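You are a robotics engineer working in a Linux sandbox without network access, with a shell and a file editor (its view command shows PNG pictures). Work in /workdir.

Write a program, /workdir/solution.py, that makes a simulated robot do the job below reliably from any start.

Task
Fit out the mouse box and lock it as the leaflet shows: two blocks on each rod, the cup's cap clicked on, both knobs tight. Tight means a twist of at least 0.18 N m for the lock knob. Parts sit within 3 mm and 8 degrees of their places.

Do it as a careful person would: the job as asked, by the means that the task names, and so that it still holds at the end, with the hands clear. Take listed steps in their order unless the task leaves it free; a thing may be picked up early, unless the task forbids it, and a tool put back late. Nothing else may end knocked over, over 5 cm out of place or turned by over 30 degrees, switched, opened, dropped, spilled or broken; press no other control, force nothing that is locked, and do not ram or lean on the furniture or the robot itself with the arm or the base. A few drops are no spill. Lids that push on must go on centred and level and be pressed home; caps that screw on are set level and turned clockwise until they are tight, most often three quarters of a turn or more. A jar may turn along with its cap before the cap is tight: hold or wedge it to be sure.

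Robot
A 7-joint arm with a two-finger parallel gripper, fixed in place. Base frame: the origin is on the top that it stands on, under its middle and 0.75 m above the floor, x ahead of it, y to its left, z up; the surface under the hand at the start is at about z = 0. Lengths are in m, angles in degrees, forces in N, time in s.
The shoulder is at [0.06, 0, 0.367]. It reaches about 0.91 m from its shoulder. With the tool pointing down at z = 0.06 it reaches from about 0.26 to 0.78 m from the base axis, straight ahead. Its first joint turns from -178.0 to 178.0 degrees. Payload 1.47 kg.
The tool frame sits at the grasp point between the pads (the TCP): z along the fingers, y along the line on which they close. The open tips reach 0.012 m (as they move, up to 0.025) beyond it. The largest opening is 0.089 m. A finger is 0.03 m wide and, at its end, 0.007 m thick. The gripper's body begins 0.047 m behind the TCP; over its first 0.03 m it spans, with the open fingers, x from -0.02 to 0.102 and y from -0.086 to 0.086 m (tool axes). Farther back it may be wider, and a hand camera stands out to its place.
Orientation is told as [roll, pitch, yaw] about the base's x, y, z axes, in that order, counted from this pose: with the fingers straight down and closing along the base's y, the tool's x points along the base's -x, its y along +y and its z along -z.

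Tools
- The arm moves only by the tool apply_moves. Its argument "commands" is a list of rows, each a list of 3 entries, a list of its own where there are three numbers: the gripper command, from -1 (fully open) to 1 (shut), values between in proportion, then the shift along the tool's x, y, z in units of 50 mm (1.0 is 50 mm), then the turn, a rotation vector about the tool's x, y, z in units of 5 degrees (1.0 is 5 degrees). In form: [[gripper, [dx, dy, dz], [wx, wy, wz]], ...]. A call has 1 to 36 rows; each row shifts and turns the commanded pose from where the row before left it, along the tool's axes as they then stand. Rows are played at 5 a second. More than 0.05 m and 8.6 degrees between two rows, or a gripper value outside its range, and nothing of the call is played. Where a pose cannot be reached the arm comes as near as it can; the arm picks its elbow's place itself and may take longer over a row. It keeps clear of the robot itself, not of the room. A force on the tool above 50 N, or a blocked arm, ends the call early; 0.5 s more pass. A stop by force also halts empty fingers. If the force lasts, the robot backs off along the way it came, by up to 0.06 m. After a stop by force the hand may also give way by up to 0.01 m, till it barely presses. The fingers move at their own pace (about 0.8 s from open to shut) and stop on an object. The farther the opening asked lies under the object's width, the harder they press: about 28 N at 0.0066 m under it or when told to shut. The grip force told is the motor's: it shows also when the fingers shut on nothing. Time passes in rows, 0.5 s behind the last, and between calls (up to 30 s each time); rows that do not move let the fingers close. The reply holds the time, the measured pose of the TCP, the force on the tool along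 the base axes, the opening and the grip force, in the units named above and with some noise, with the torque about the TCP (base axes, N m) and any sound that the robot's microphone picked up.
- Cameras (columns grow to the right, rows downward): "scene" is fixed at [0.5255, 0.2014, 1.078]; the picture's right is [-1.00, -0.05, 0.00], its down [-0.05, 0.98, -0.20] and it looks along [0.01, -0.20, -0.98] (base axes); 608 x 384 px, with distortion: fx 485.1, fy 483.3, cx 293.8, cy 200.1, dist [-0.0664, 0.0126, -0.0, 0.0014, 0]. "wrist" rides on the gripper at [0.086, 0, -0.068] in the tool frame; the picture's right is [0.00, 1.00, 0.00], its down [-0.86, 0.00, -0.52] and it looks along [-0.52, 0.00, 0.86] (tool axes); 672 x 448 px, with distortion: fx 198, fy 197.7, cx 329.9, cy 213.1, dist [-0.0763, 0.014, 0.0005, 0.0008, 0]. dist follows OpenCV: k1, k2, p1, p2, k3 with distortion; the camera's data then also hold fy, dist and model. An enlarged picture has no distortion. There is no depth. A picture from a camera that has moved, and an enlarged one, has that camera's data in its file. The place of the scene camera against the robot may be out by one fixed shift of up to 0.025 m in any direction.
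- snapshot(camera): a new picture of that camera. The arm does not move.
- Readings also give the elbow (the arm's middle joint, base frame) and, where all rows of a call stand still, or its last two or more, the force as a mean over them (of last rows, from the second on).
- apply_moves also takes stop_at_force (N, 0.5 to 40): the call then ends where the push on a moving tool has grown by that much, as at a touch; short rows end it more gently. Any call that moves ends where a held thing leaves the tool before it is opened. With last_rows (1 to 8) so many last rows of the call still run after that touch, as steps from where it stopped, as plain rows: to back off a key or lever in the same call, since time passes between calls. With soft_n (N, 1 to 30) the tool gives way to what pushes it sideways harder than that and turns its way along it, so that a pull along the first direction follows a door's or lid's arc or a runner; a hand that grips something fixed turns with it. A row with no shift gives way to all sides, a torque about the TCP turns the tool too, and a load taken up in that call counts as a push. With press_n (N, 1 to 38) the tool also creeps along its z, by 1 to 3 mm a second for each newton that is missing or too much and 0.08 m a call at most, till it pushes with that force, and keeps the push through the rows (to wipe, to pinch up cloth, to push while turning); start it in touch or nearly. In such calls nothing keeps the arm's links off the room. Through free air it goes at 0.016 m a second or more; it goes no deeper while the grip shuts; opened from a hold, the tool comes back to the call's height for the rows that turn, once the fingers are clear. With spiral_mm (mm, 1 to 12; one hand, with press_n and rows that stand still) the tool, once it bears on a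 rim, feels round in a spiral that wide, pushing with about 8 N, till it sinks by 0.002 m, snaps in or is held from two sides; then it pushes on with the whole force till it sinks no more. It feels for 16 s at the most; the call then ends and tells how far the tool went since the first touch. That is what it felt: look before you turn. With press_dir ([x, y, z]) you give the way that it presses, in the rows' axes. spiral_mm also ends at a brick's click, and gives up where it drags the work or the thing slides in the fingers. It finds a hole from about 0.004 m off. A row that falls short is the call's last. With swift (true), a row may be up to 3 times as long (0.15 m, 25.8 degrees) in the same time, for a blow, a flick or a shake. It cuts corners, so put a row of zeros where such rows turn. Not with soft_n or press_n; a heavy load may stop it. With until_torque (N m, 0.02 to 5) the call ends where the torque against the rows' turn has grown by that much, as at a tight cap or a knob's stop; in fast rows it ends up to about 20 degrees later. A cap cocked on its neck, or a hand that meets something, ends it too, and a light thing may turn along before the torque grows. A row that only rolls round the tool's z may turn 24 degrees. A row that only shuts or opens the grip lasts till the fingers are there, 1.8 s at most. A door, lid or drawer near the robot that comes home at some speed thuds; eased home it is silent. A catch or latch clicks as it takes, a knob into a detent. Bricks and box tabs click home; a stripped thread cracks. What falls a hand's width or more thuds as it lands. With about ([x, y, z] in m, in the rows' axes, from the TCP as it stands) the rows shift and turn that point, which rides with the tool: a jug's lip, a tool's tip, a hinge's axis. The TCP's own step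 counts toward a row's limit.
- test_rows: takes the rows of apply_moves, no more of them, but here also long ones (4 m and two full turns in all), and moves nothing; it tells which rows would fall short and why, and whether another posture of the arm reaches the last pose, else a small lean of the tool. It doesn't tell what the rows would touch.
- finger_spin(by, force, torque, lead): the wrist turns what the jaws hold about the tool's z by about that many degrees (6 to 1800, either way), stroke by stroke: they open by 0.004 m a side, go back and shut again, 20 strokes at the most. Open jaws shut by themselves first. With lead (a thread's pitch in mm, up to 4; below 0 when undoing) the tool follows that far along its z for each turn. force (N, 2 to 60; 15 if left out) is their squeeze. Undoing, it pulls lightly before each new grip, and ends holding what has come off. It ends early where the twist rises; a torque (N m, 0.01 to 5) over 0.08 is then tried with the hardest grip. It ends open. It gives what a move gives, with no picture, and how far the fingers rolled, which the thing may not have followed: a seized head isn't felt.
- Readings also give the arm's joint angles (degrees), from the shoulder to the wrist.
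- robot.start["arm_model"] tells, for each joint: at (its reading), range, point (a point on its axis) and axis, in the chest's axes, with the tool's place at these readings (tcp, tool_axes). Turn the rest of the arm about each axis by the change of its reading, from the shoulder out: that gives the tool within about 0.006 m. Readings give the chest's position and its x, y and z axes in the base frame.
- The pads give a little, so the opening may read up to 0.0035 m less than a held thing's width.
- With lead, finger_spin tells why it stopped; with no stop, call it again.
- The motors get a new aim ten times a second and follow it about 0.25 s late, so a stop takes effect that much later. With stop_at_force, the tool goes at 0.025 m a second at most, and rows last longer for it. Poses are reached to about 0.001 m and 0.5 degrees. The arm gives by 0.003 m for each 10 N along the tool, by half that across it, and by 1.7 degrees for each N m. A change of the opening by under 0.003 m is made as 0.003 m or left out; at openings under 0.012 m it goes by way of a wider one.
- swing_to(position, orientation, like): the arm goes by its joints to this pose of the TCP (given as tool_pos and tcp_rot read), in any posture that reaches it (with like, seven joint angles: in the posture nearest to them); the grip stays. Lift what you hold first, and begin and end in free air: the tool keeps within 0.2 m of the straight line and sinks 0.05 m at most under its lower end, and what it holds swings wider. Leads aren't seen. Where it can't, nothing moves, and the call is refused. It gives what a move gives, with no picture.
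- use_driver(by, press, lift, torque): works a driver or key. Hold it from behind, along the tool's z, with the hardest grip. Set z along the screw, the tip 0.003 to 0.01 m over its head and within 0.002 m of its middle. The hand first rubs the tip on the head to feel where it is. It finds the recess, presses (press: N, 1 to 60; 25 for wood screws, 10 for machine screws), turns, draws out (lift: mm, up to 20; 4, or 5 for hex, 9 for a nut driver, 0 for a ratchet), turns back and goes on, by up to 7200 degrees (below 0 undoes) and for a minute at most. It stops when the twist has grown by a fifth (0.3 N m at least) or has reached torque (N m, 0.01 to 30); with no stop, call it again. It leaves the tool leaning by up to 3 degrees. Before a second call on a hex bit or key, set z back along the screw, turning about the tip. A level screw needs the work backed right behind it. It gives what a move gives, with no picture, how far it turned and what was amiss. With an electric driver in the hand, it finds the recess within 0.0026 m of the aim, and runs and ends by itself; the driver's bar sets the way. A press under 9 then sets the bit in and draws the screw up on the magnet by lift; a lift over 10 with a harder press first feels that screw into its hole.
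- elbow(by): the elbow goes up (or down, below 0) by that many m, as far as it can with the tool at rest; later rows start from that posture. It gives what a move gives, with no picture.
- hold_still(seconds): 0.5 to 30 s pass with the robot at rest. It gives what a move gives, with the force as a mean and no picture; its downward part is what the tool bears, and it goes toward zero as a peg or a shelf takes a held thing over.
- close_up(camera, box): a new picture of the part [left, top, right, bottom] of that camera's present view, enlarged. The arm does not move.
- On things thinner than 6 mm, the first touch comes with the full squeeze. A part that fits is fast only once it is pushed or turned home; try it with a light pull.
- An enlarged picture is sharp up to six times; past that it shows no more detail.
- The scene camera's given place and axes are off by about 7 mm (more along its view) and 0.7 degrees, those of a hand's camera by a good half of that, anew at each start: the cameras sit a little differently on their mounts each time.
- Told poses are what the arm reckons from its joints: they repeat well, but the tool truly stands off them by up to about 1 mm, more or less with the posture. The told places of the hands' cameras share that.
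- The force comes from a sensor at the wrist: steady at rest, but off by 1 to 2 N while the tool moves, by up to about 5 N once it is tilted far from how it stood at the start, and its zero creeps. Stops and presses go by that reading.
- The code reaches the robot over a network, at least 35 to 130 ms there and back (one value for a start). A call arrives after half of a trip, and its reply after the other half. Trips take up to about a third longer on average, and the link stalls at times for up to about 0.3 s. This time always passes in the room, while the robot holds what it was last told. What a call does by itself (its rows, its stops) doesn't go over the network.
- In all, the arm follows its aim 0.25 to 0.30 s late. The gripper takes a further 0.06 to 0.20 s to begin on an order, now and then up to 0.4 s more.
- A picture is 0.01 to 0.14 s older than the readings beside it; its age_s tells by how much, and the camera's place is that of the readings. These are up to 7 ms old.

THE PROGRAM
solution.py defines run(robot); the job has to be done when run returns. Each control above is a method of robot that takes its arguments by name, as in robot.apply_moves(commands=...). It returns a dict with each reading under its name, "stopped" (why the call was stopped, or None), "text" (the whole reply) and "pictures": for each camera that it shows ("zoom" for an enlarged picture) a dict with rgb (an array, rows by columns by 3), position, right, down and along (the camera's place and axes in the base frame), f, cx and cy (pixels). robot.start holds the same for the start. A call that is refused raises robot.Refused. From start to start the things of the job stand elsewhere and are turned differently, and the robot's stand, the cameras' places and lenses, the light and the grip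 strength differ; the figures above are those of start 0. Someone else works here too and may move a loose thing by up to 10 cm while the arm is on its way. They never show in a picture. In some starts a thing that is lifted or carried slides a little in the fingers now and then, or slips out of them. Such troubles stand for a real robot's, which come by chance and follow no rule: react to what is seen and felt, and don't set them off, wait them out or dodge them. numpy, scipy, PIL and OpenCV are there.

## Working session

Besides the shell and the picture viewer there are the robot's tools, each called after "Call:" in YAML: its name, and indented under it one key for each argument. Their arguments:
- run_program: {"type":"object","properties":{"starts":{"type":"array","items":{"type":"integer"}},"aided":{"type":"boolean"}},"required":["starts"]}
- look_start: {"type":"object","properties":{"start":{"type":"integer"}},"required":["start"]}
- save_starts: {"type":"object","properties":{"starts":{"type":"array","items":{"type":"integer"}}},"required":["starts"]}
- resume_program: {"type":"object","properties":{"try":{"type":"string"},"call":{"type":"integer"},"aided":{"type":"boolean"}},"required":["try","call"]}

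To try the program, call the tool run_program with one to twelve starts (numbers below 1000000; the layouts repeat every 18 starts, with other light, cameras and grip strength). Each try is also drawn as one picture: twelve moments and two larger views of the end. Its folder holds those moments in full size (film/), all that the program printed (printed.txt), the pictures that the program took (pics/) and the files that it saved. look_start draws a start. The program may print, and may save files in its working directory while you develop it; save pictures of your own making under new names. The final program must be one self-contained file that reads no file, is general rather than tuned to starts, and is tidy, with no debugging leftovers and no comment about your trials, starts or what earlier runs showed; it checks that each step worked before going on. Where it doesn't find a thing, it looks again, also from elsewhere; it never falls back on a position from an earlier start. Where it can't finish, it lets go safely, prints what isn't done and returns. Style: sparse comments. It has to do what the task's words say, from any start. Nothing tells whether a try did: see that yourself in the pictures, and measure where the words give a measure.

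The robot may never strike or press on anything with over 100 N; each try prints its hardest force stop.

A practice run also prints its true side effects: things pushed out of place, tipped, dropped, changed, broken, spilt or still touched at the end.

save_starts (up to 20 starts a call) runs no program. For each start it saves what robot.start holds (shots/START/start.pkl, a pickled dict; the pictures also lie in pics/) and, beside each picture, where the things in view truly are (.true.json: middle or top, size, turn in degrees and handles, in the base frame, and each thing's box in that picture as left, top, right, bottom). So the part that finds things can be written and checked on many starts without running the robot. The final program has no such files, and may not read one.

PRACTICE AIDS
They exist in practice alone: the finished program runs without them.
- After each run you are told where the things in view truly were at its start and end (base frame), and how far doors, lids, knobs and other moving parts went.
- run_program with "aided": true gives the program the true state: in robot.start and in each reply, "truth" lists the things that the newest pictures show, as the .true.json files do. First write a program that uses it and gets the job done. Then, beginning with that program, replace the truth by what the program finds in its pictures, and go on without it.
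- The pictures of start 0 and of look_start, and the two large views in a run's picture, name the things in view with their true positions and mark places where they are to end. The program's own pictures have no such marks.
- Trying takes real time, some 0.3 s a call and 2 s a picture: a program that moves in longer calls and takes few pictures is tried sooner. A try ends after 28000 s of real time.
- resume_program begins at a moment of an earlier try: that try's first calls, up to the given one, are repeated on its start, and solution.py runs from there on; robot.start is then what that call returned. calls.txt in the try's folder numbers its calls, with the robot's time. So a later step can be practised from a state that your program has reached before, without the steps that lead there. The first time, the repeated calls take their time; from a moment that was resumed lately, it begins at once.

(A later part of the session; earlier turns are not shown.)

```bash
cd /workdir && cat dev/src/40_arm.py dev/src/50_plan.py
```

```text
# ---------------------------------------------------------------- the arm

class Arm:
    """The robot's controls in the bench frame. Every move starts from the measured pose."""

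    def __init__(self, robot):
        self.robot, self.reading = robot, robot.start
        self.base, self.mount = np.eye(4), np.eye(4)
        self.opening = FULL_GAP
        self.lens = robot.start['pictures']['wrist']
        self.camera = inverse(self.tool) @ View(self.lens, self.base).pose
        model = robot.start['arm_model']
        _, shoulder, _, elbow, _, wrist, _ = np.array(model['point'])
        z, hand = np.array(model['axis'][6]), model['tcp'] - wrist
        self.shoulder = shoulder + robot.start['chest position']
        self.upper_arm, self.forearm = np.linalg.norm([elbow - shoulder, wrist - elbow], axis=1)
        self.hand_length, self.hand_offset = abs(hand @ z), np.linalg.norm(across(hand, z))

    @property
    def tool(self):
        R = Rotation.from_euler('xyz', self.reading['tcp_rot'], degrees=True).as_matrix() @ TOOL_DOWN
        return self.base @ rigid(R, self.reading['tool_pos'])

    @property
    def gap(self):
        return self.reading['finger_gap']

    @property
    def flipped(self):
        """Whether the wrist has turned over, which takes the arm out of the postures that are planned with."""
        return abs(self.reading['joint angles'][4]) > 95

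    def posture(self, at, z):
        """With the elbow up: the tool's x with the last joint at zero, the wrist's reach, twist and bend, and the elbow."""
        shoulder, flange = apply(self.base, self.shoulder), at - self.hand_length * z
        side = unit(np.cross(UP, flange - shoulder))
        hinge = side
        for _ in range(3):
            wrist = flange - self.hand_offset * unit(np.cross(z, hinge))
            reach, direction = np.linalg.norm(wrist - shoulder, axis=-1, keepdims=True), unit(wrist - shoulder)
            along = (self.upper_arm ** 2 - self.forearm ** 2 + reach ** 2) / (2 * reach)
            elbow = shoulder + along * direction + unit(np.cross(direction, side)) * np.sqrt((self.upper_arm ** 2 - along ** 2).clip(0))
            hinge = np.cross(unit(wrist - elbow), z)
            hinge = unit(hinge * np.sign(dot(hinge, side) + 0.1)[..., None] + 0.15 * side)
        bend = 90 - angle(np.cross(side, wrist - elbow), z)
        return unit(np.cross(z, hinge)), reach[..., 0], angle(hinge, side), bend, elbow

    def rolled(self, at, z, roll):
        """The tool's orientation for a direction of the fingers and an angle of the last joint."""
        outward, roll = self.posture(at, z)[0], np.radians(roll)
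        x = outward * np.cos(roll) + np.cross(z, outward) * np.sin(roll)
        return np.stack([x, np.cross(z, x), z], -1)

    def roll(self, at, R):
        outward = self.posture(at, R[..., 2])[0]
        return np.degrees(np.arctan2(-dot(outward, R[..., 1]), dot(outward, R[..., 0])))

    def strain(self, at, R):
        """How awkward poses are for the arm; infinite where they are out of its range."""
        roll, (_, reach, twist, bend, _) = self.roll(at, R), self.posture(at, R[..., 2])
        slack = self.upper_arm + self.forearm - reach
        cost = ((0.21 - reach).clip(0) / 0.04) ** 2 + ((0.06 - slack).clip(0) / 0.025) ** 2
        cost += ((twist - np.clip((reach - 0.18) * 250, 0, 45)).clip(0) / 25) ** 2 + ((22 - bend).clip(0) / 12) ** 2
        cost += ((abs(roll) - 120).clip(0) / 25) ** 2 + (roll / 400) ** 2 + abs(roll - self.reading['joint angles'][6]) / 1500
        return np.where((reach > 0.14) & (slack > 0.008) & (abs(roll) < 160), cost, np.inf)

    def route(self, start, goal, relief, points, clearance, floor, step):
        """Poses from start to goal that keep some points of the tool above the relief and the last joint in range."""
        pivot = apply(self.base, self.shoulder) * [1, 1, 0]
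        ends = np.array([start, goal])
        at, z = ends[:, :3, 3] - pivot, ends[:, :3, 2]
        rolls = self.roll(ends[:, :3, 3], ends[:, :3, :3])
        if np.allclose(start, self.tool):
            rolls[0] += 360 * round((self.reading['joint angles'][6] - rolls[0]) / 360)
        bearings = np.unwrap(np.arctan2(at[:, 1], at[:, 0]))
        count = int(max(apart(*at) / 0.008, abs(rolls[1] - rolls[0]) / 4, angle(*z) / 3)) + 2
        t = np.linspace(0, 1, count)[:, None]

        def between(a, b):
            return a + (b - a) * t

        bearing = between(*bearings)
        at = pivot + np.c_[between(*apart(at, 0)) * np.c_[np.cos(bearing), np.sin(bearing)], between(*at[:, 2])]
        R = self.rolled(at, unit(between(*z)), between(*rolls))
        swept = points @ R.transpose(0, 2, 1) + at[:, None]
        heights = at[:, 2] + np.maximum(relief.shortfall(swept, 10) + clearance, floor - swept[..., 2].min(1)).clip(0)
        heights = np.minimum(np.maximum.accumulate(heights), np.maximum.accumulate(heights[::-1])[::-1])
        at[:, 2] = (heights - 0.012 * abs(np.arange(count) - np.arange(count)[:, None])).max(1)
        corners = [start, *map(rigid, R, at), goal]
        fine = [pose for a, b in zip(corners, corners[1:]) for pose in line(a, b, step / 4, 2)]
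        poses = [start]
        for pose, following in zip(fine, fine[1:]):
            jump = inverse(poses[-1]) @ following
            if np.linalg.norm(jump[:3, 3]) > step or np.linalg.norm(turn_vector(jump[:3, :3])) > 8:
                poses.append(pose)
        return poses[1:] + [goal]

    def rows(self, poses, start):
        command = float(np.clip(1 - 2 * self.opening / FULL_GAP, -1, 1))
        steps = [inverse(a) @ b for a, b in zip([start, *poses], poses)]
        return [[command, (step[:3, 3] / 0.05).tolist(), (turn_vector(step[:3, :3]) / 5).tolist()] for step in steps]

    def reaches(self, poses):
        poses = [poses[i] for i in np.unique(np.linspace(0, len(poses) - 1, 36).astype(int))]
        try:
            return 'would fall short' not in self.robot.test_rows(commands=self.rows(poses, self.tool))
        except self.robot.Refused:
            return False

    def follow(self, poses, **options):
        """Plays the poses; returns why the arm stopped, if it did."""
        rows = self.rows(poses, self.tool)
        for i in range(0, len(rows), 36):
            self.reading = self.robot.apply_moves(commands=rows[i:i + 36], **options)
            if self.reading['stopped']:
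                return self.reading['stopped']
        return None

    def shift(self, by, step=0.02, **options):
        return self.follow(line(self.tool, moved(self.tool, by), step), **options)

    def settle(self, goal, step=0.02):
        """Goes straight to a pose nearby and trims the error that is left."""
        for _ in range(3):
            stopped = self.follow(line(self.tool, goal, step))
            error = inverse(goal) @ self.tool
            if stopped or (np.linalg.norm(error[:3, 3]) < 0.35 * MM and np.linalg.norm(turn_vector(error[:3, :3])) < 0.25):
                return stopped
        return None

    def grip(self, opening):
        self.opening = opening
        self.follow([self.tool])

    def raise_elbow(self):
        tool = self.tool
        sag = self.posture(tool[:3, 3], tool[:3, 2])[-1][2] - apply(self.base, self.reading['elbow'])[2]
        if sag > 0.03:
            self.reading = self.robot.elbow(by=float(sag))

    def unwind(self):
        """Lifts the hand and brings the arm into a plain posture, with the fingers down."""
        self.shift(max(0.0, 0.25 - self.tool[2, 3]) * UP, 0.03)
        at = np.array(self.reading['tool_pos']) * [1, 1, 0]
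        bearing = float(np.degrees(np.arctan2(at[1], at[0])))
        try:
            self.reading = self.robot.swing_to(position=(unit(at) * 0.45 + 0.32 * UP).tolist(), orientation=[0, 0, bearing + 180],
                                               like=[bearing, 0, 0, 115, 0, 65, 0])
        except self.robot.Refused:
            self.raise_elbow()

    def look(self, point=None, half=None, held=None):
        """A view from the hand: all of it, or enlarged to reach so far from a point."""
        height, width = self.lens['rgb'].shape[:2]
        box = np.array([0, 0, width, height])
        if point is not None:
            v = apply(inverse(self.tool @ self.camera @ self.mount), point)
            depth = max(v[2], 0.03)
            slope = (v[:2] / depth).clip(-1.6, 1.6)
            bend = np.polyval([self.lens['dist'][1], self.lens['dist'][0], 1], slope @ slope)
            size = np.clip(half * self.lens['f'] / depth * np.sqrt(1 + slope @ slope), height / 12, height / 2) * np.array([width / height, 1])
            centre = np.clip(slope * bend * self.lens['f'] + [self.lens['cx'], self.lens['cy']], size, box[2:] - size)
            box = np.r_[centre - size, centre + size]
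        picture = self.robot.close_up(camera='wrist', box=[int(round(edge)) for edge in box])['pictures']['zoom']
        return View(picture, self.base, self.mount, self.tool, self.gap, held)


# ---------------------------------------------------------------- choosing a grip

@dataclass(eq=False)
class Grip:
    """hand is the tool's pose in the part's frame; way numbers its orientation."""
    hand: np.ndarray
    width: float
    cost: float
    way: int


@dataclass
class Stand:
    """The hand at a part: what it costs, the tool's pose and the fingers' opening."""
    cost: float
    tool: np.ndarray = None
    opening: float = None


def pad_inset(x, back):
    """How far inside a pad's edge a point lies, by its distance from the middle and behind the tip."""
    side, tip = 0.015 - abs(x), np.minimum(back, 0.036 - back)
    corner = 0.004 - np.hypot((0.004 - side).clip(0), (0.004 - back).clip(0))
    return np.where((side < 0.004) & (back < 0.004), corner, np.minimum(side, tip))


@functools.cache
def grips_of(kind):
    """All fair grips on a kind of part, and their orientations."""
    grips, ways = [], []
    for pinch in kind.pinches:
        half, low, high = pinch.patch
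        large = min(2 * half, high - low) > 0.015
        patch = grid(span(-half, half, (3 if half > 0.01 else 1) * MM), [0], span(low, high, (3 if large else 1) * MM))
        tip = tip_reach(pinch.width)
        for pitch in pinch.pitches:
            R = turn(pitch * EY) @ TOOL_DOWN
            x, _, z = (patch @ R).T
            first, step = np.ceil((x.max() + 0.012) / 0.002), 4 if half > 0.02 else 1
            offsets = grid(0.002 * step * np.arange(-(first // step), first // step + 1) + round(x.mean(), 3),
                           z.min() + np.arange(2, min(np.ptp(z) / MM + 12, 36), 2 if large else 1) * MM)
            sideways, back = x - offsets[:, :1], offsets[:, 1:] - z
            inset = pad_inset(sideways, back)
            on = inset > 0.3 * MM
            length = np.hypot(*(np.where(on, v, -1).max(1) - np.where(on, v, 1).min(1) for v in (sideways, back)))
            middle = (sideways * on).sum(1) / np.maximum(on.sum(1), 1)
            costs = (0.4 * abs(back.max(1) - pinch.bite) / pinch.bite + 3 * (1 - length / 0.007).clip(0)
                     + 3 * (1 - inset.max(1) / 0.005).clip(0) + 30 * abs(middle) + 30 * abs(offsets[:, 0]))
            places = np.c_[offsets[:, 0], np.zeros(len(offsets)), offsets[:, 1] - tip] @ R.T
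            lowest = places[:, 2] + tip * R[2, 2] - 0.015 * abs(R[2, 0])
            fair = (on.sum(1) > 2) & (inset.max(1) > 1.2 * MM) & (lowest > pinch.lowest)
            grips += [Grip(rigid(pinch.frame) @ rigid(R, at), pinch.width, cost, len(ways)) for at, cost in zip(places[fair], costs[fair])]
            ways.append(pinch.frame @ R)
    return grips, np.array(ways)


@functools.cache
def swept_points(width, opening):
    """The open hand with the closed fingertips: a few points at the tips, and all."""
    closed = hand_points(width)
    tips = closed[closed[:, 2] > tip_reach(width) - 0.005]
    return tips[::3], np.vstack([tips, hand_points(opening)])


def way_out(tool):
    """The steepest direction in which a part passes between the open fingers."""
    return unit(across(UP, tool[..., :3, 1]))


def crowding(tools, points, relief):
    """How tight it is for the hand at each pose; infinite where it does not fit."""
    swept = points @ tools[:, :3, :3].transpose(0, 2, 1) + tools[:, None, :3, 3]
    if abs(tools[:, 2, 1]).max() > 0.1:
        swept = np.hstack([swept, swept[:, ::3] + 0.02 * way_out(tools)[:, None]])
    room = -relief.shortfall(swept, 1)
    cost = np.where(room > 0.3 * MM, 0.6 * (1 - room / (2.5 * MM)).clip(0), np.inf)
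    fits = np.isfinite(cost)
    for margin, penalty in ((2, 1.0), (4, 0.6), (7, 0.2)):
        cost[fits] += penalty * (relief.shortfall(swept[fits], margin) > -0.3 * MM)
    return cost


class Approach:
    """The hand's ways of standing at one pose of a part."""

    def __init__(self, arm, kind, pose, relief, ways, any_heading=False):
        headings = turn(np.outer(range(0, 360, 15 if any_heading else 360), UP))
        turns = (headings[:, None] @ pose[:3, :3] @ kind.symmetries).reshape(-1, 3, 3)
        self.poses, self.relief = np.array([rigid(R, pose[:3, 3]) for R in turns]), relief
        R = turns @ ways[:, None]
        lean, skew = angle(R[..., 2], -UP), abs(90 - angle(R[..., 1], UP))
        costs = (lean / 32) ** 2 + (skew / 15) ** 2 + arm.strain(pose[:3, 3] - 0.025 * R[..., 2], R)
        self.costs = np.where((lean < 68) & (skew < 50), costs, np.inf)
        self.least = self.costs.min(1)
        self.eye, self.known = arm.camera[:, 3], {}

    def stand(self, grip):
        if grip not in self.known:
            self.known[grip] = self.find_stand(grip)
        return self.known[grip]

    def find_stand(self, grip):
        costs, best = self.costs[grip.way], Stand(np.inf)
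        order = np.argsort(costs)[:min(48, np.isfinite(costs).sum())]
        tools, costs = self.poses[order] @ grip.hand, costs[order]
        for slack, penalty in ((0.012, 0), (0.0055, 1)):
            opening = float(np.clip(grip.width + slack, 0.0125, FULL_GAP))
            tips, points = swept_points(grip.width, opening)
            left = np.flatnonzero(costs + penalty < best.cost)
            for some in (tips, points[::9]):
                left = left[np.isfinite(crowding(tools[left], some, self.relief))] if len(left) else left
            for group in np.array_split(left, len(left) // 6 + 1):
                if len(group) and costs[group[0]] + penalty < best.cost:
                    total = costs[group] + penalty + crowding(tools[group], points, self.relief)
                    total += 0.5 * self.relief.hides(self.poses[order[group], :3, 3], tools[group, :3] @ self.eye)
                    if total.min() < best.cost:
                        best = Stand(total.min(), tools[group[total.argmin()]], opening)
        return best

    def rule_out(self, tool, ways):
        """Drops the orientations near one that the arm cannot take."""
        R = self.poses[:, :3, :3] @ ways[:, None]
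        self.costs[(R * tool[:3, :3]).sum((-1, -2)) > 1 + 2 * np.cos(np.radians(16))] = np.inf
        self.least, self.known = self.costs.min(1), {}


def best_grip(grips, start, goal, limit):
    """The cheapest grip under a limit that suits both ends of a carry: its cost, and the grip or None."""
    bounds = np.array([grip.cost + start.least[grip.way] + goal.least[grip.way] for grip in grips])
    best = None
    for i in np.argsort(bounds):
        if bounds[i] > limit - 0.05:
            break
        cost = grips[i].cost + start.stand(grips[i]).cost
        if cost + goal.least[grips[i].way] < limit and cost + goal.stand(grips[i]).cost < limit:
            limit, best = cost + goal.stand(grips[i]).cost, grips[i]
    return limit, best
```

```bash
cd /workdir && sed -n 1,330p dev/src/60_job.py
```

```text
# ---------------------------------------------------------------- the job

TILES = np.array([(x, y, 0.01) for x, ys in zip((0.29, 0.1, -0.1, -0.29), itertools.cycle([(-0.03, 0.14), (0.14, -0.03)])) for y in ys])
SIGHT = turn(-16 * EY) @ UP  # the line of sight, in the tool frame, that the open fingers leave most room around
HOVER = 0.022
DEAREST = 25  # the highest cost of a carry
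TIGHT = 0.25  # N m


@dataclass
class Plan:
    cost: float
    part: Body
    grip: Grip
    seat: Seat
    start: Approach
    goal: Approach

    @property
    def pick(self):
        return self.start.stand(self.grip)


def overlap(a, b):
    return apart(a.at, b.at) < 0.3 * (min(a.kind.size[:2]) + min(b.kind.size[:2])) + 0.003 and abs(a.at[2] - b.at[2]) < 0.01


def resting_in(body, kind):
    """A body of another kind on the same foot: a holder's part, or a part's holder."""
    return Body(kind, moved(body.pose, (kind.size[2] - body.kind.size[2]) / 2 * UP))


class Job:
    def __init__(self, robot):
        self.robot, self.arm = robot, Arm(robot)
        self.box, self.bare = Body(BOX, np.eye(4)), None
        self.parts, self.fixtures = [], []
        self.held, self.in_hand, self.width = None, None, 0.0
        self.driven, self.checked = set(), False

    # ---- what is known

    def seats(self):
        return [replace(seat, pose=self.box.pose @ seat.pose) for seat in leaflet()]

    def sitter(self, seat):
        return next((part for part in self.parts if part is not self.held and seat.holds(part)), None)

    def loose(self, kind):
        seats = self.seats()
        return [part for part in self.parts if part.kind is kind and not any(seat.holds(part) for seat in seats)]

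    def on_box(self, body):
        x, y, z = apply(inverse(self.box.pose), body.at)
        return abs(x) < 0.13 and abs(y) < 0.07 and z > 0.028

    def anchor(self, body):
        """What a body moves with: the box, or the bench."""
        return self.box if self.on_box(body) else Body(BOX, np.eye(4))

    def relief(self, *without):
        bodies = [self.box, *self.fixtures, *self.parts]
        return self.bare.plus([body.cloud for body in bodies if body not in without and body is not self.held])

    def holders(self, kind):
        """Seats in the empty holders for a kind of part."""
        others = [part for part in self.parts if part is not self.held]
        return [Seat(kind, resting_in(body, kind).pose, body.kind.size[2], body.kind) for body in self.fixtures
                if body.kind is HOLDERS.get(kind) and all(apart(part.at, body.at) > 0.015 for part in others)]

    def free_spot(self, relief):
        """The roomiest place on the board that the arm reaches with ease."""
        spots = slab(*(BOARD + np.array([1, -1, 1, -1]) * 0.035), BOARD_TOP, 0.01)
        room = cv2.distanceTransform((relief.heights < BOARD_TOP + MM).astype(np.uint8), cv2.DIST_L2, 5).ravel()[relief.cells(spots)] * MM
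        radius = apart(spots, self.arm.base[:3, 3])
        return spots[np.argmax(room.clip(0, 0.08) - 0.5 * (abs(radius - 0.5) - 0.13).clip(0) - 0.02 * apart(spots, self.box.at))]

    # ---- moving and looking

    def route(self, goal, start=None, in_hand=None):
        """The way to a pose: high with an empty hand, low and slow with a load."""
        start = self.arm.tool if start is None else start
        if in_hand is None:
            return self.arm.route(start, goal, self.relief(), hand_points(FULL_GAP)[::4], 0.025, 0.075, 0.04)
        cloud = in_hand.cloud
        points = np.vstack([hand_points(0.04)[::4], in_hand.hull, cloud[::len(cloud) // 400]])
        return self.arm.route(start, goal, self.relief(), points, 0.016, 0.025, 0.02)

    def go(self, goal):
        for last in (self.held, True):
            stopped = self.arm.follow(self.route(goal, in_hand=self.in_hand))
            self.check_hold()
            error = inverse(goal) @ self.arm.tool
            there = not stopped and np.linalg.norm(error[:3, 3]) < 0.005 and np.linalg.norm(turn_vector(error[:3, :3])) < 3
            if there and (last or not self.arm.flipped):
                return self.arm.raise_elbow()
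            if last:
                raise Trouble(f'the arm fell short: {stopped}')
            self.arm.unwind()

    def view(self, point, distance, half, direction=-UP):
        """Takes the empty hand to where the camera sees a point from about a direction, and looks."""
        arm, relief = self.arm, self.relief()
        if arm.flipped:
            arm.unwind()
        angles = grid(span(-40, 40, 8), span(-24, 24, 8), range(0, 360, 15))
        R = Rotation.from_euler('yxz', angles, degrees=True).as_matrix() @ TOOL_DOWN
        at = point - R @ (distance * SIGHT + arm.camera[:3, 3])
        costs = (angle(R @ SIGHT, direction) / 10) ** 2 + (angle(R[..., 2], -UP) / 40) ** 2 + (angles[:, 1] / 20) ** 2 + arm.strain(at, R)
        arm.opening = FULL_GAP
        for _ in range(8):
            i = costs.argmin()
            goal = rigid(R[i], at[i])
            goal = moved(goal, max(0, relief.shortfall(apply(goal, hand_points(FULL_GAP)), 10) + 0.012) * UP)
            if arm.reaches(self.route(goal)):
                self.go(goal)
                return arm.look(point, half)
            costs[(R * R[i]).sum((1, 2)) > 2.8] = np.inf
        raise Trouble('no viewpoint is in reach')

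    def stand_over(self, point, gap, without):
        """The best upright pose with the fingertips at a point."""
        tools = np.array([rigid(turn(yaw * UP) @ TOOL_DOWN, point + tip_reach(gap) * UP) for yaw in range(0, 360, 10)])
        costs = self.arm.strain(tools[:, :3, 3], tools[:, :3, :3]) + crowding(tools, hand_points(gap), self.relief(*without)).clip(0, 5)
        return tools[costs.argmin()]

    # ---- finding things

    def find_box(self):
        arm = self.arm
        level = Relief(np.zeros(Relief.SHAPE, np.float32))
        arm.shift(max(0.0, 0.36 - arm.tool[2, 3]) * UP, 0.04)
        height, width = self.robot.start['pictures']['scene']['rgb'].shape[:2]
        guess = spot_box(View(self.robot.close_up(camera='scene', box=[0, 0, width, height])['pictures']['zoom'], arm.base))
        targets = ([] if guess is None else [guess[:3, 3]]) + [turn(bearing * UP) @ EX * 0.55 for bearing in (0, 35, -35, 70, -70)]
        for target in targets:
            arm.base = np.eye(4)
            at = unit(target) * np.clip(apart(target, 0) - 0.09, 0.35, 0.6) + 0.35 * UP
            arm.follow(arm.route(arm.tool, rigid(arm.rolled(at, -UP, 0), at), level, hand_points(FULL_GAP)[::20], 0, 0.32, 0.04))
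            arm.raise_elbow()
            rough = spot_box(arm.look())
            if rough is not None and self.survey_box(rough):
                return
        raise Trouble('the box was not found')

    def survey_box(self, rough):
        """Looks at the box from all round, which also calibrates the camera, and lays the bench frame under it."""
        arm, views = self.arm, []
        arm.base, arm.mount[:], self.box.pose = inverse(rough), np.eye(4), np.eye(4)
        self.bare = Relief.bare(arm.base)
        for roll, lean in ((0, 0), (90, 0), (90, 30), (0, 30), (-90, 30), (-90, 0)):
            at = (0.175 if lean else 0.16) * UP
            self.go(rigid(arm.rolled(at, -UP, roll) @ turn(lean * EY), at))
            views.append(arm.look(0.07 * UP, 0.095 if roll else 0.13))
        if calibrate(self.box, views, self.bare, arm.mount) < 0.6:
            return False
        bench = rigid(turn(turn_vector(self.box.pose[:3, :3]) * UP), self.box.at)
        arm.base, self.box.pose = inverse(bench) @ arm.base, inverse(bench) @ self.box.pose
        self.bare = Relief.bare(arm.base)
        self.fixtures = [Body(STUD, self.box.pose @ rigid(at=(s * STUD_X, 0, STUD_TOP - STUD.size[2] / 2))) for s in (1, -1)]
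        return True

    def track_box(self, view):
        """Measures the box in a view, which cancels the arm's own error there; what is on the box moves with it."""
        box, relief = Body(BOX, self.box.pose), self.relief()
        quality = fit(box, [view], relief, (1.5, 1.5, 0.7), (0.1, 0.1, 0.3), (2, 1, 0.6))
        if quality < 0.55:
            box.pose = self.box.pose
            slide_to_edges(box, [view], relief, (12, 12, 0), 1.5, (-3, 0, 3))
            quality = fit(box, [view], relief, (1.5, 1.5, 0.7), (0.1, 0.1, 1), (2, 1, 0.6))
        if quality < 0.55:
            box.pose = self.box.pose
            quality = home_in(box, [self.arm.look(held=self.held)], self.bare, (110, 110, 0), range(-30, 31, 3))
        if quality >= 0.55:
            change = box.pose @ inverse(self.box.pose)
            for body in [body for body in self.parts + self.fixtures if self.on_box(body) and body is not self.held] + [self.box]:
                body.pose = change @ body.pose

    def survey(self):
        """Finds the parts that stand on the board, and the holders."""
        views = [self.view(centre, 0.3, 0.14) for centre in TILES]
        for kind, count in ((LID, 1), (BAFFLE, 2), (BLOCK, 4), (CAP, 1), (KNOB, 2), (CUP, 1), (ROD_HOLDER, 2)):
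            leads, doubts, relief = [], [], self.relief()

            def free(at):
                alone = relief.under(at, int(0.4 * min(kind.size[:2]) / MM) + 5 * (not kind.colour)) < BOARD_TOP + MM
                return alone & (bool(kind.colour) | (relief.under(at) > 0))

            for centre, view in zip(TILES, views):
                search = Search(kind, [view], relief, self.parts + self.fixtures, centre, 0.15)
                R, at = search.flat()
                found = search.best(R[free(at)], at[free(at)], True, count + 1)
                leads += [(quality + search.merit(body), quality, body) for quality, body in found if quality > 0.3 and free(body.at)]
            for _, quality, body in sorted(leads, key=lambda lead: -lead[0]):
                if count and len(doubts) < 6 and not any(overlap(body, other) for other in self.parts + self.fixtures + doubts):
                    if kind.colour and quality > kind.sure + 0.1 or self.verify(body):
                        self.note(resting_in(body, ROD) if kind is ROD_HOLDER else body)
                        count -= 1
                    else:
                        doubts.append(body)

    def verify(self, body):
        """Takes a close, slanting look at something that seemed to be there."""
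        half = body.kind.size.max() / 2 + 0.03
        view = self.view(body.top, max(0.18, 2 * half), half, self.sight_lines(body)[0])
        if body.kind is ROD_HOLDER:
            return self.refit(body, view, 3) > 0.4 and self.refit(resting_in(body, ROD), view, 0) > 0.5
        return self.refit(body, view, 3) > body.kind.sure

    def slant(self, point, heading, lean):
        """A line of sight that leans from the vertical; at heading 0 it runs toward the robot."""
        toward_base = np.degrees(np.arctan2(*(self.arm.base[1::-1, 3] - point[1::-1])))
        return turn((toward_base + heading) * UP) @ turn(-lean * EY) @ -UP

    def sight_lines(self, body):
        """Two good directions to see a standing body from."""
        if body.kind is not BAFFLE:
            return self.slant(body.at, 0, 15), self.slant(body.at, 120, 15)
        normal = body.pose[:3, 1] * np.sign(body.pose[:3, 1] @ (self.box.at + 0.1 * EY - body.at))
        return -UP - 0.45 * normal, 0.45 * normal - UP

    def note(self, part):
        """Keeps a part in mind, and the holder that it must be standing in."""
        self.parts.append(part)
        if part.kind in HOLDERS and part.tilt < 3 and part.at[2] < 0.035 and all(apart(part.at, body.at) > 0.015 for body in self.fixtures):
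            self.fixtures.append(resting_in(part, HOLDERS[part.kind]))

    def inspect(self, kind, point, radius):
        """Looks for a part near a point from three sides; returns it, or None."""
        half = radius + kind.size.max() / 2
        views = [self.view(point, max(0.19, 2 * half), half, self.slant(point, heading, 17)) for heading in (-60, 180, 60)]
        seats = [seat for seat in self.seats() + self.holders(kind)
                 if seat.kind is kind and apart(seat.at, point) < half and not self.sitter(seat)]
        search = Search(kind, views, self.relief(), self.parts)
        quality, body = max(search.anyhow(point, radius, seats), key=lambda lead: lead[0], default=(0, None))
        return body if quality > kind.sure else None

    def hunt(self, kind, near):
        """Looks for a part that is not where it was: close by first, then all over the board and around it."""
        near = np.r_[near[:2], min(self.relief().under(near, 5), FLOOR) + 0.01]
        tiles, tried = sorted(TILES, key=lambda tile: apart(tile, near)), []
        for centre, radius in [(near, 0.14)] + [(tile, 0.14) for tile in tiles] + [(tiles[0], 0.3)]:
            view = self.view(centre, 0.3, radius + 0.01)
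            found = Search(kind, [view], self.relief(), self.parts).anyhow(centre, radius, [])
            leads = [(body.at, 0.03) for quality, body in found[:2] if quality > 0.7 * kind.sure] + [(near, 0.06)] * (centre is near)
            for point, reach in leads:
                if all(apart(point, other) > 0.02 for other in tried) or point is near:
                    tried.append(point)
                    body = self.inspect(kind, point, reach)
                    if body is not None:
                        return self.note(body)
        raise Missing(f'the {kind.name} was not found')

    def refit(self, part, view, reach):
        """Corrects a resting part's pose from a view; returns how well it matches."""
        relief = self.relief(part)
        slide_to_edges(part, [view], relief, (reach, reach, 0), 1.2, (-3, 0, 3) if not part.kind.round else (0,))
        sway = {ROD: 1.0, BAFFLE: 0.2}.get(part.kind, 0.1)
        return fit(part, [view], relief, *(((3, 3, 0.5), (sway, sway, 2)) if part.tilt < 3 else ((1, 1, 0.3), 1)))

    # ---- planning a carry

    def plan(self, part, seat):
        """The cheapest carry to the seat, or else to a place where the part can be gripped anew."""
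        relief, (grips, ways) = self.relief(part), grips_of(part.kind)
        start = Approach(self.arm, part.kind, part.pose, relief, ways)
        best = Plan(DEAREST, part, None, None, start, None)
        for detour, stop in [(0, seat), *self.stops(part, relief)]:
            if detour < best.cost:
                goal = Approach(self.arm, part.kind, stop.pose, relief, ways, stop.any_heading)
                cost, grip = best_grip(grips, start, goal, best.cost - detour)
                if grip:
                    best = Plan(cost + detour, part, grip, stop, start, goal)
        return best

    def stops(self, part, relief):
        """Other ways for a part to rest off the box, each with the cost of the detour. Set down tipped, it falls upright."""
        kind, spot = part.kind, self.free_spot(relief)
        stops = [(3, holder) for holder in self.holders(kind) if apart(holder.at, part.at) > 0.02 or part.tilt > 10]
        tipped = {BLOCK: 35, CUP: 28, CAP: 40, KNOB: 15}.get(kind)
        for detour, tilt, settled in [(3, 0, 0)] * (kind not in (ROD, BAFFLE)) + [(4.5, tipped, 0)] * bool(tipped) + [(11, 90, 90)] * (kind is not LID):
            if part is self.held or apart(spot, part.at) > 0.05 or abs(settled - part.tilt) > 20:
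                R = turn(tilt * EX)
                stops.append((detour, Seat(kind, rigid(R, spot - (kind.hull @ R[2]).min() * UP), any_heading=tilt > 0 or not kind.round)))
        return stops

    def reachable(self, plan):
        """Has the arm test a plan, and changes the plan till it passes."""
        grips, ways = grips_of(plan.part.kind)
        for _ in range(8):
            if plan.grip is None:
                break
            pick, place = plan.pick.tool, plan.goal.stand(plan.grip).tool
            there = self.route(pick)
            if self.arm.reaches(there + self.route(place, pick, Body(plan.part.kind, inverse(plan.grip.hand)))):
                return plan
            if self.arm.reaches(there):
                plan.goal.rule_out(place, ways)
            else:
                plan.start.rule_out(pick, ways)
            plan.grip = best_grip(grips, plan.start, plan.goal, DEAREST)[1]
        self.lose(plan.part, 'cannot be gripped')

    # ---- handling

    def check_hold(self):
        if self.held and (self.arm.gap < self.width - 0.0036 or 'left the tool' in (self.arm.reading['stopped'] or '')):
            part, self.held, self.in_hand = self.held, None, None
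            self.parts.remove(part)
            raise Lost(f'the {part.kind.name} slipped out', part.kind, self.arm.tool[:3, 3])

    def lose(self, part, why):
        self.parts.remove(part)
        raise Lost(f'the {part.kind.name} {why}', part.kind, part.at)

    def fetch(self, part, seat):
        """Picks a part up; returns the plan that its grip was chosen for."""
        arm, kind = self.arm, part.kind
        plan = self.reachable(self.plan(part, seat))
        for _ in range(3):
            pick, before = plan.pick, part.pose
            arm.opening = max(pick.opening, 0.04)
            self.go(moved(pick.tool, (0.09 if kind is LID else 0.05) * UP))
            if self.refit(part, arm.look(part.at, kind.size.max() / 2 + 0.02), 7) < kind.sure:
                self.lose(part, 'is not where it was')
            plan = self.reachable(self.plan(part, seat))
            if np.linalg.norm(part.at - before[:3, 3]) < 0.008 and angle(plan.pick.tool[:3, 2], pick.tool[:3, 2]) < 20:
                break
        pick, width = plan.pick, plan.grip.width
```

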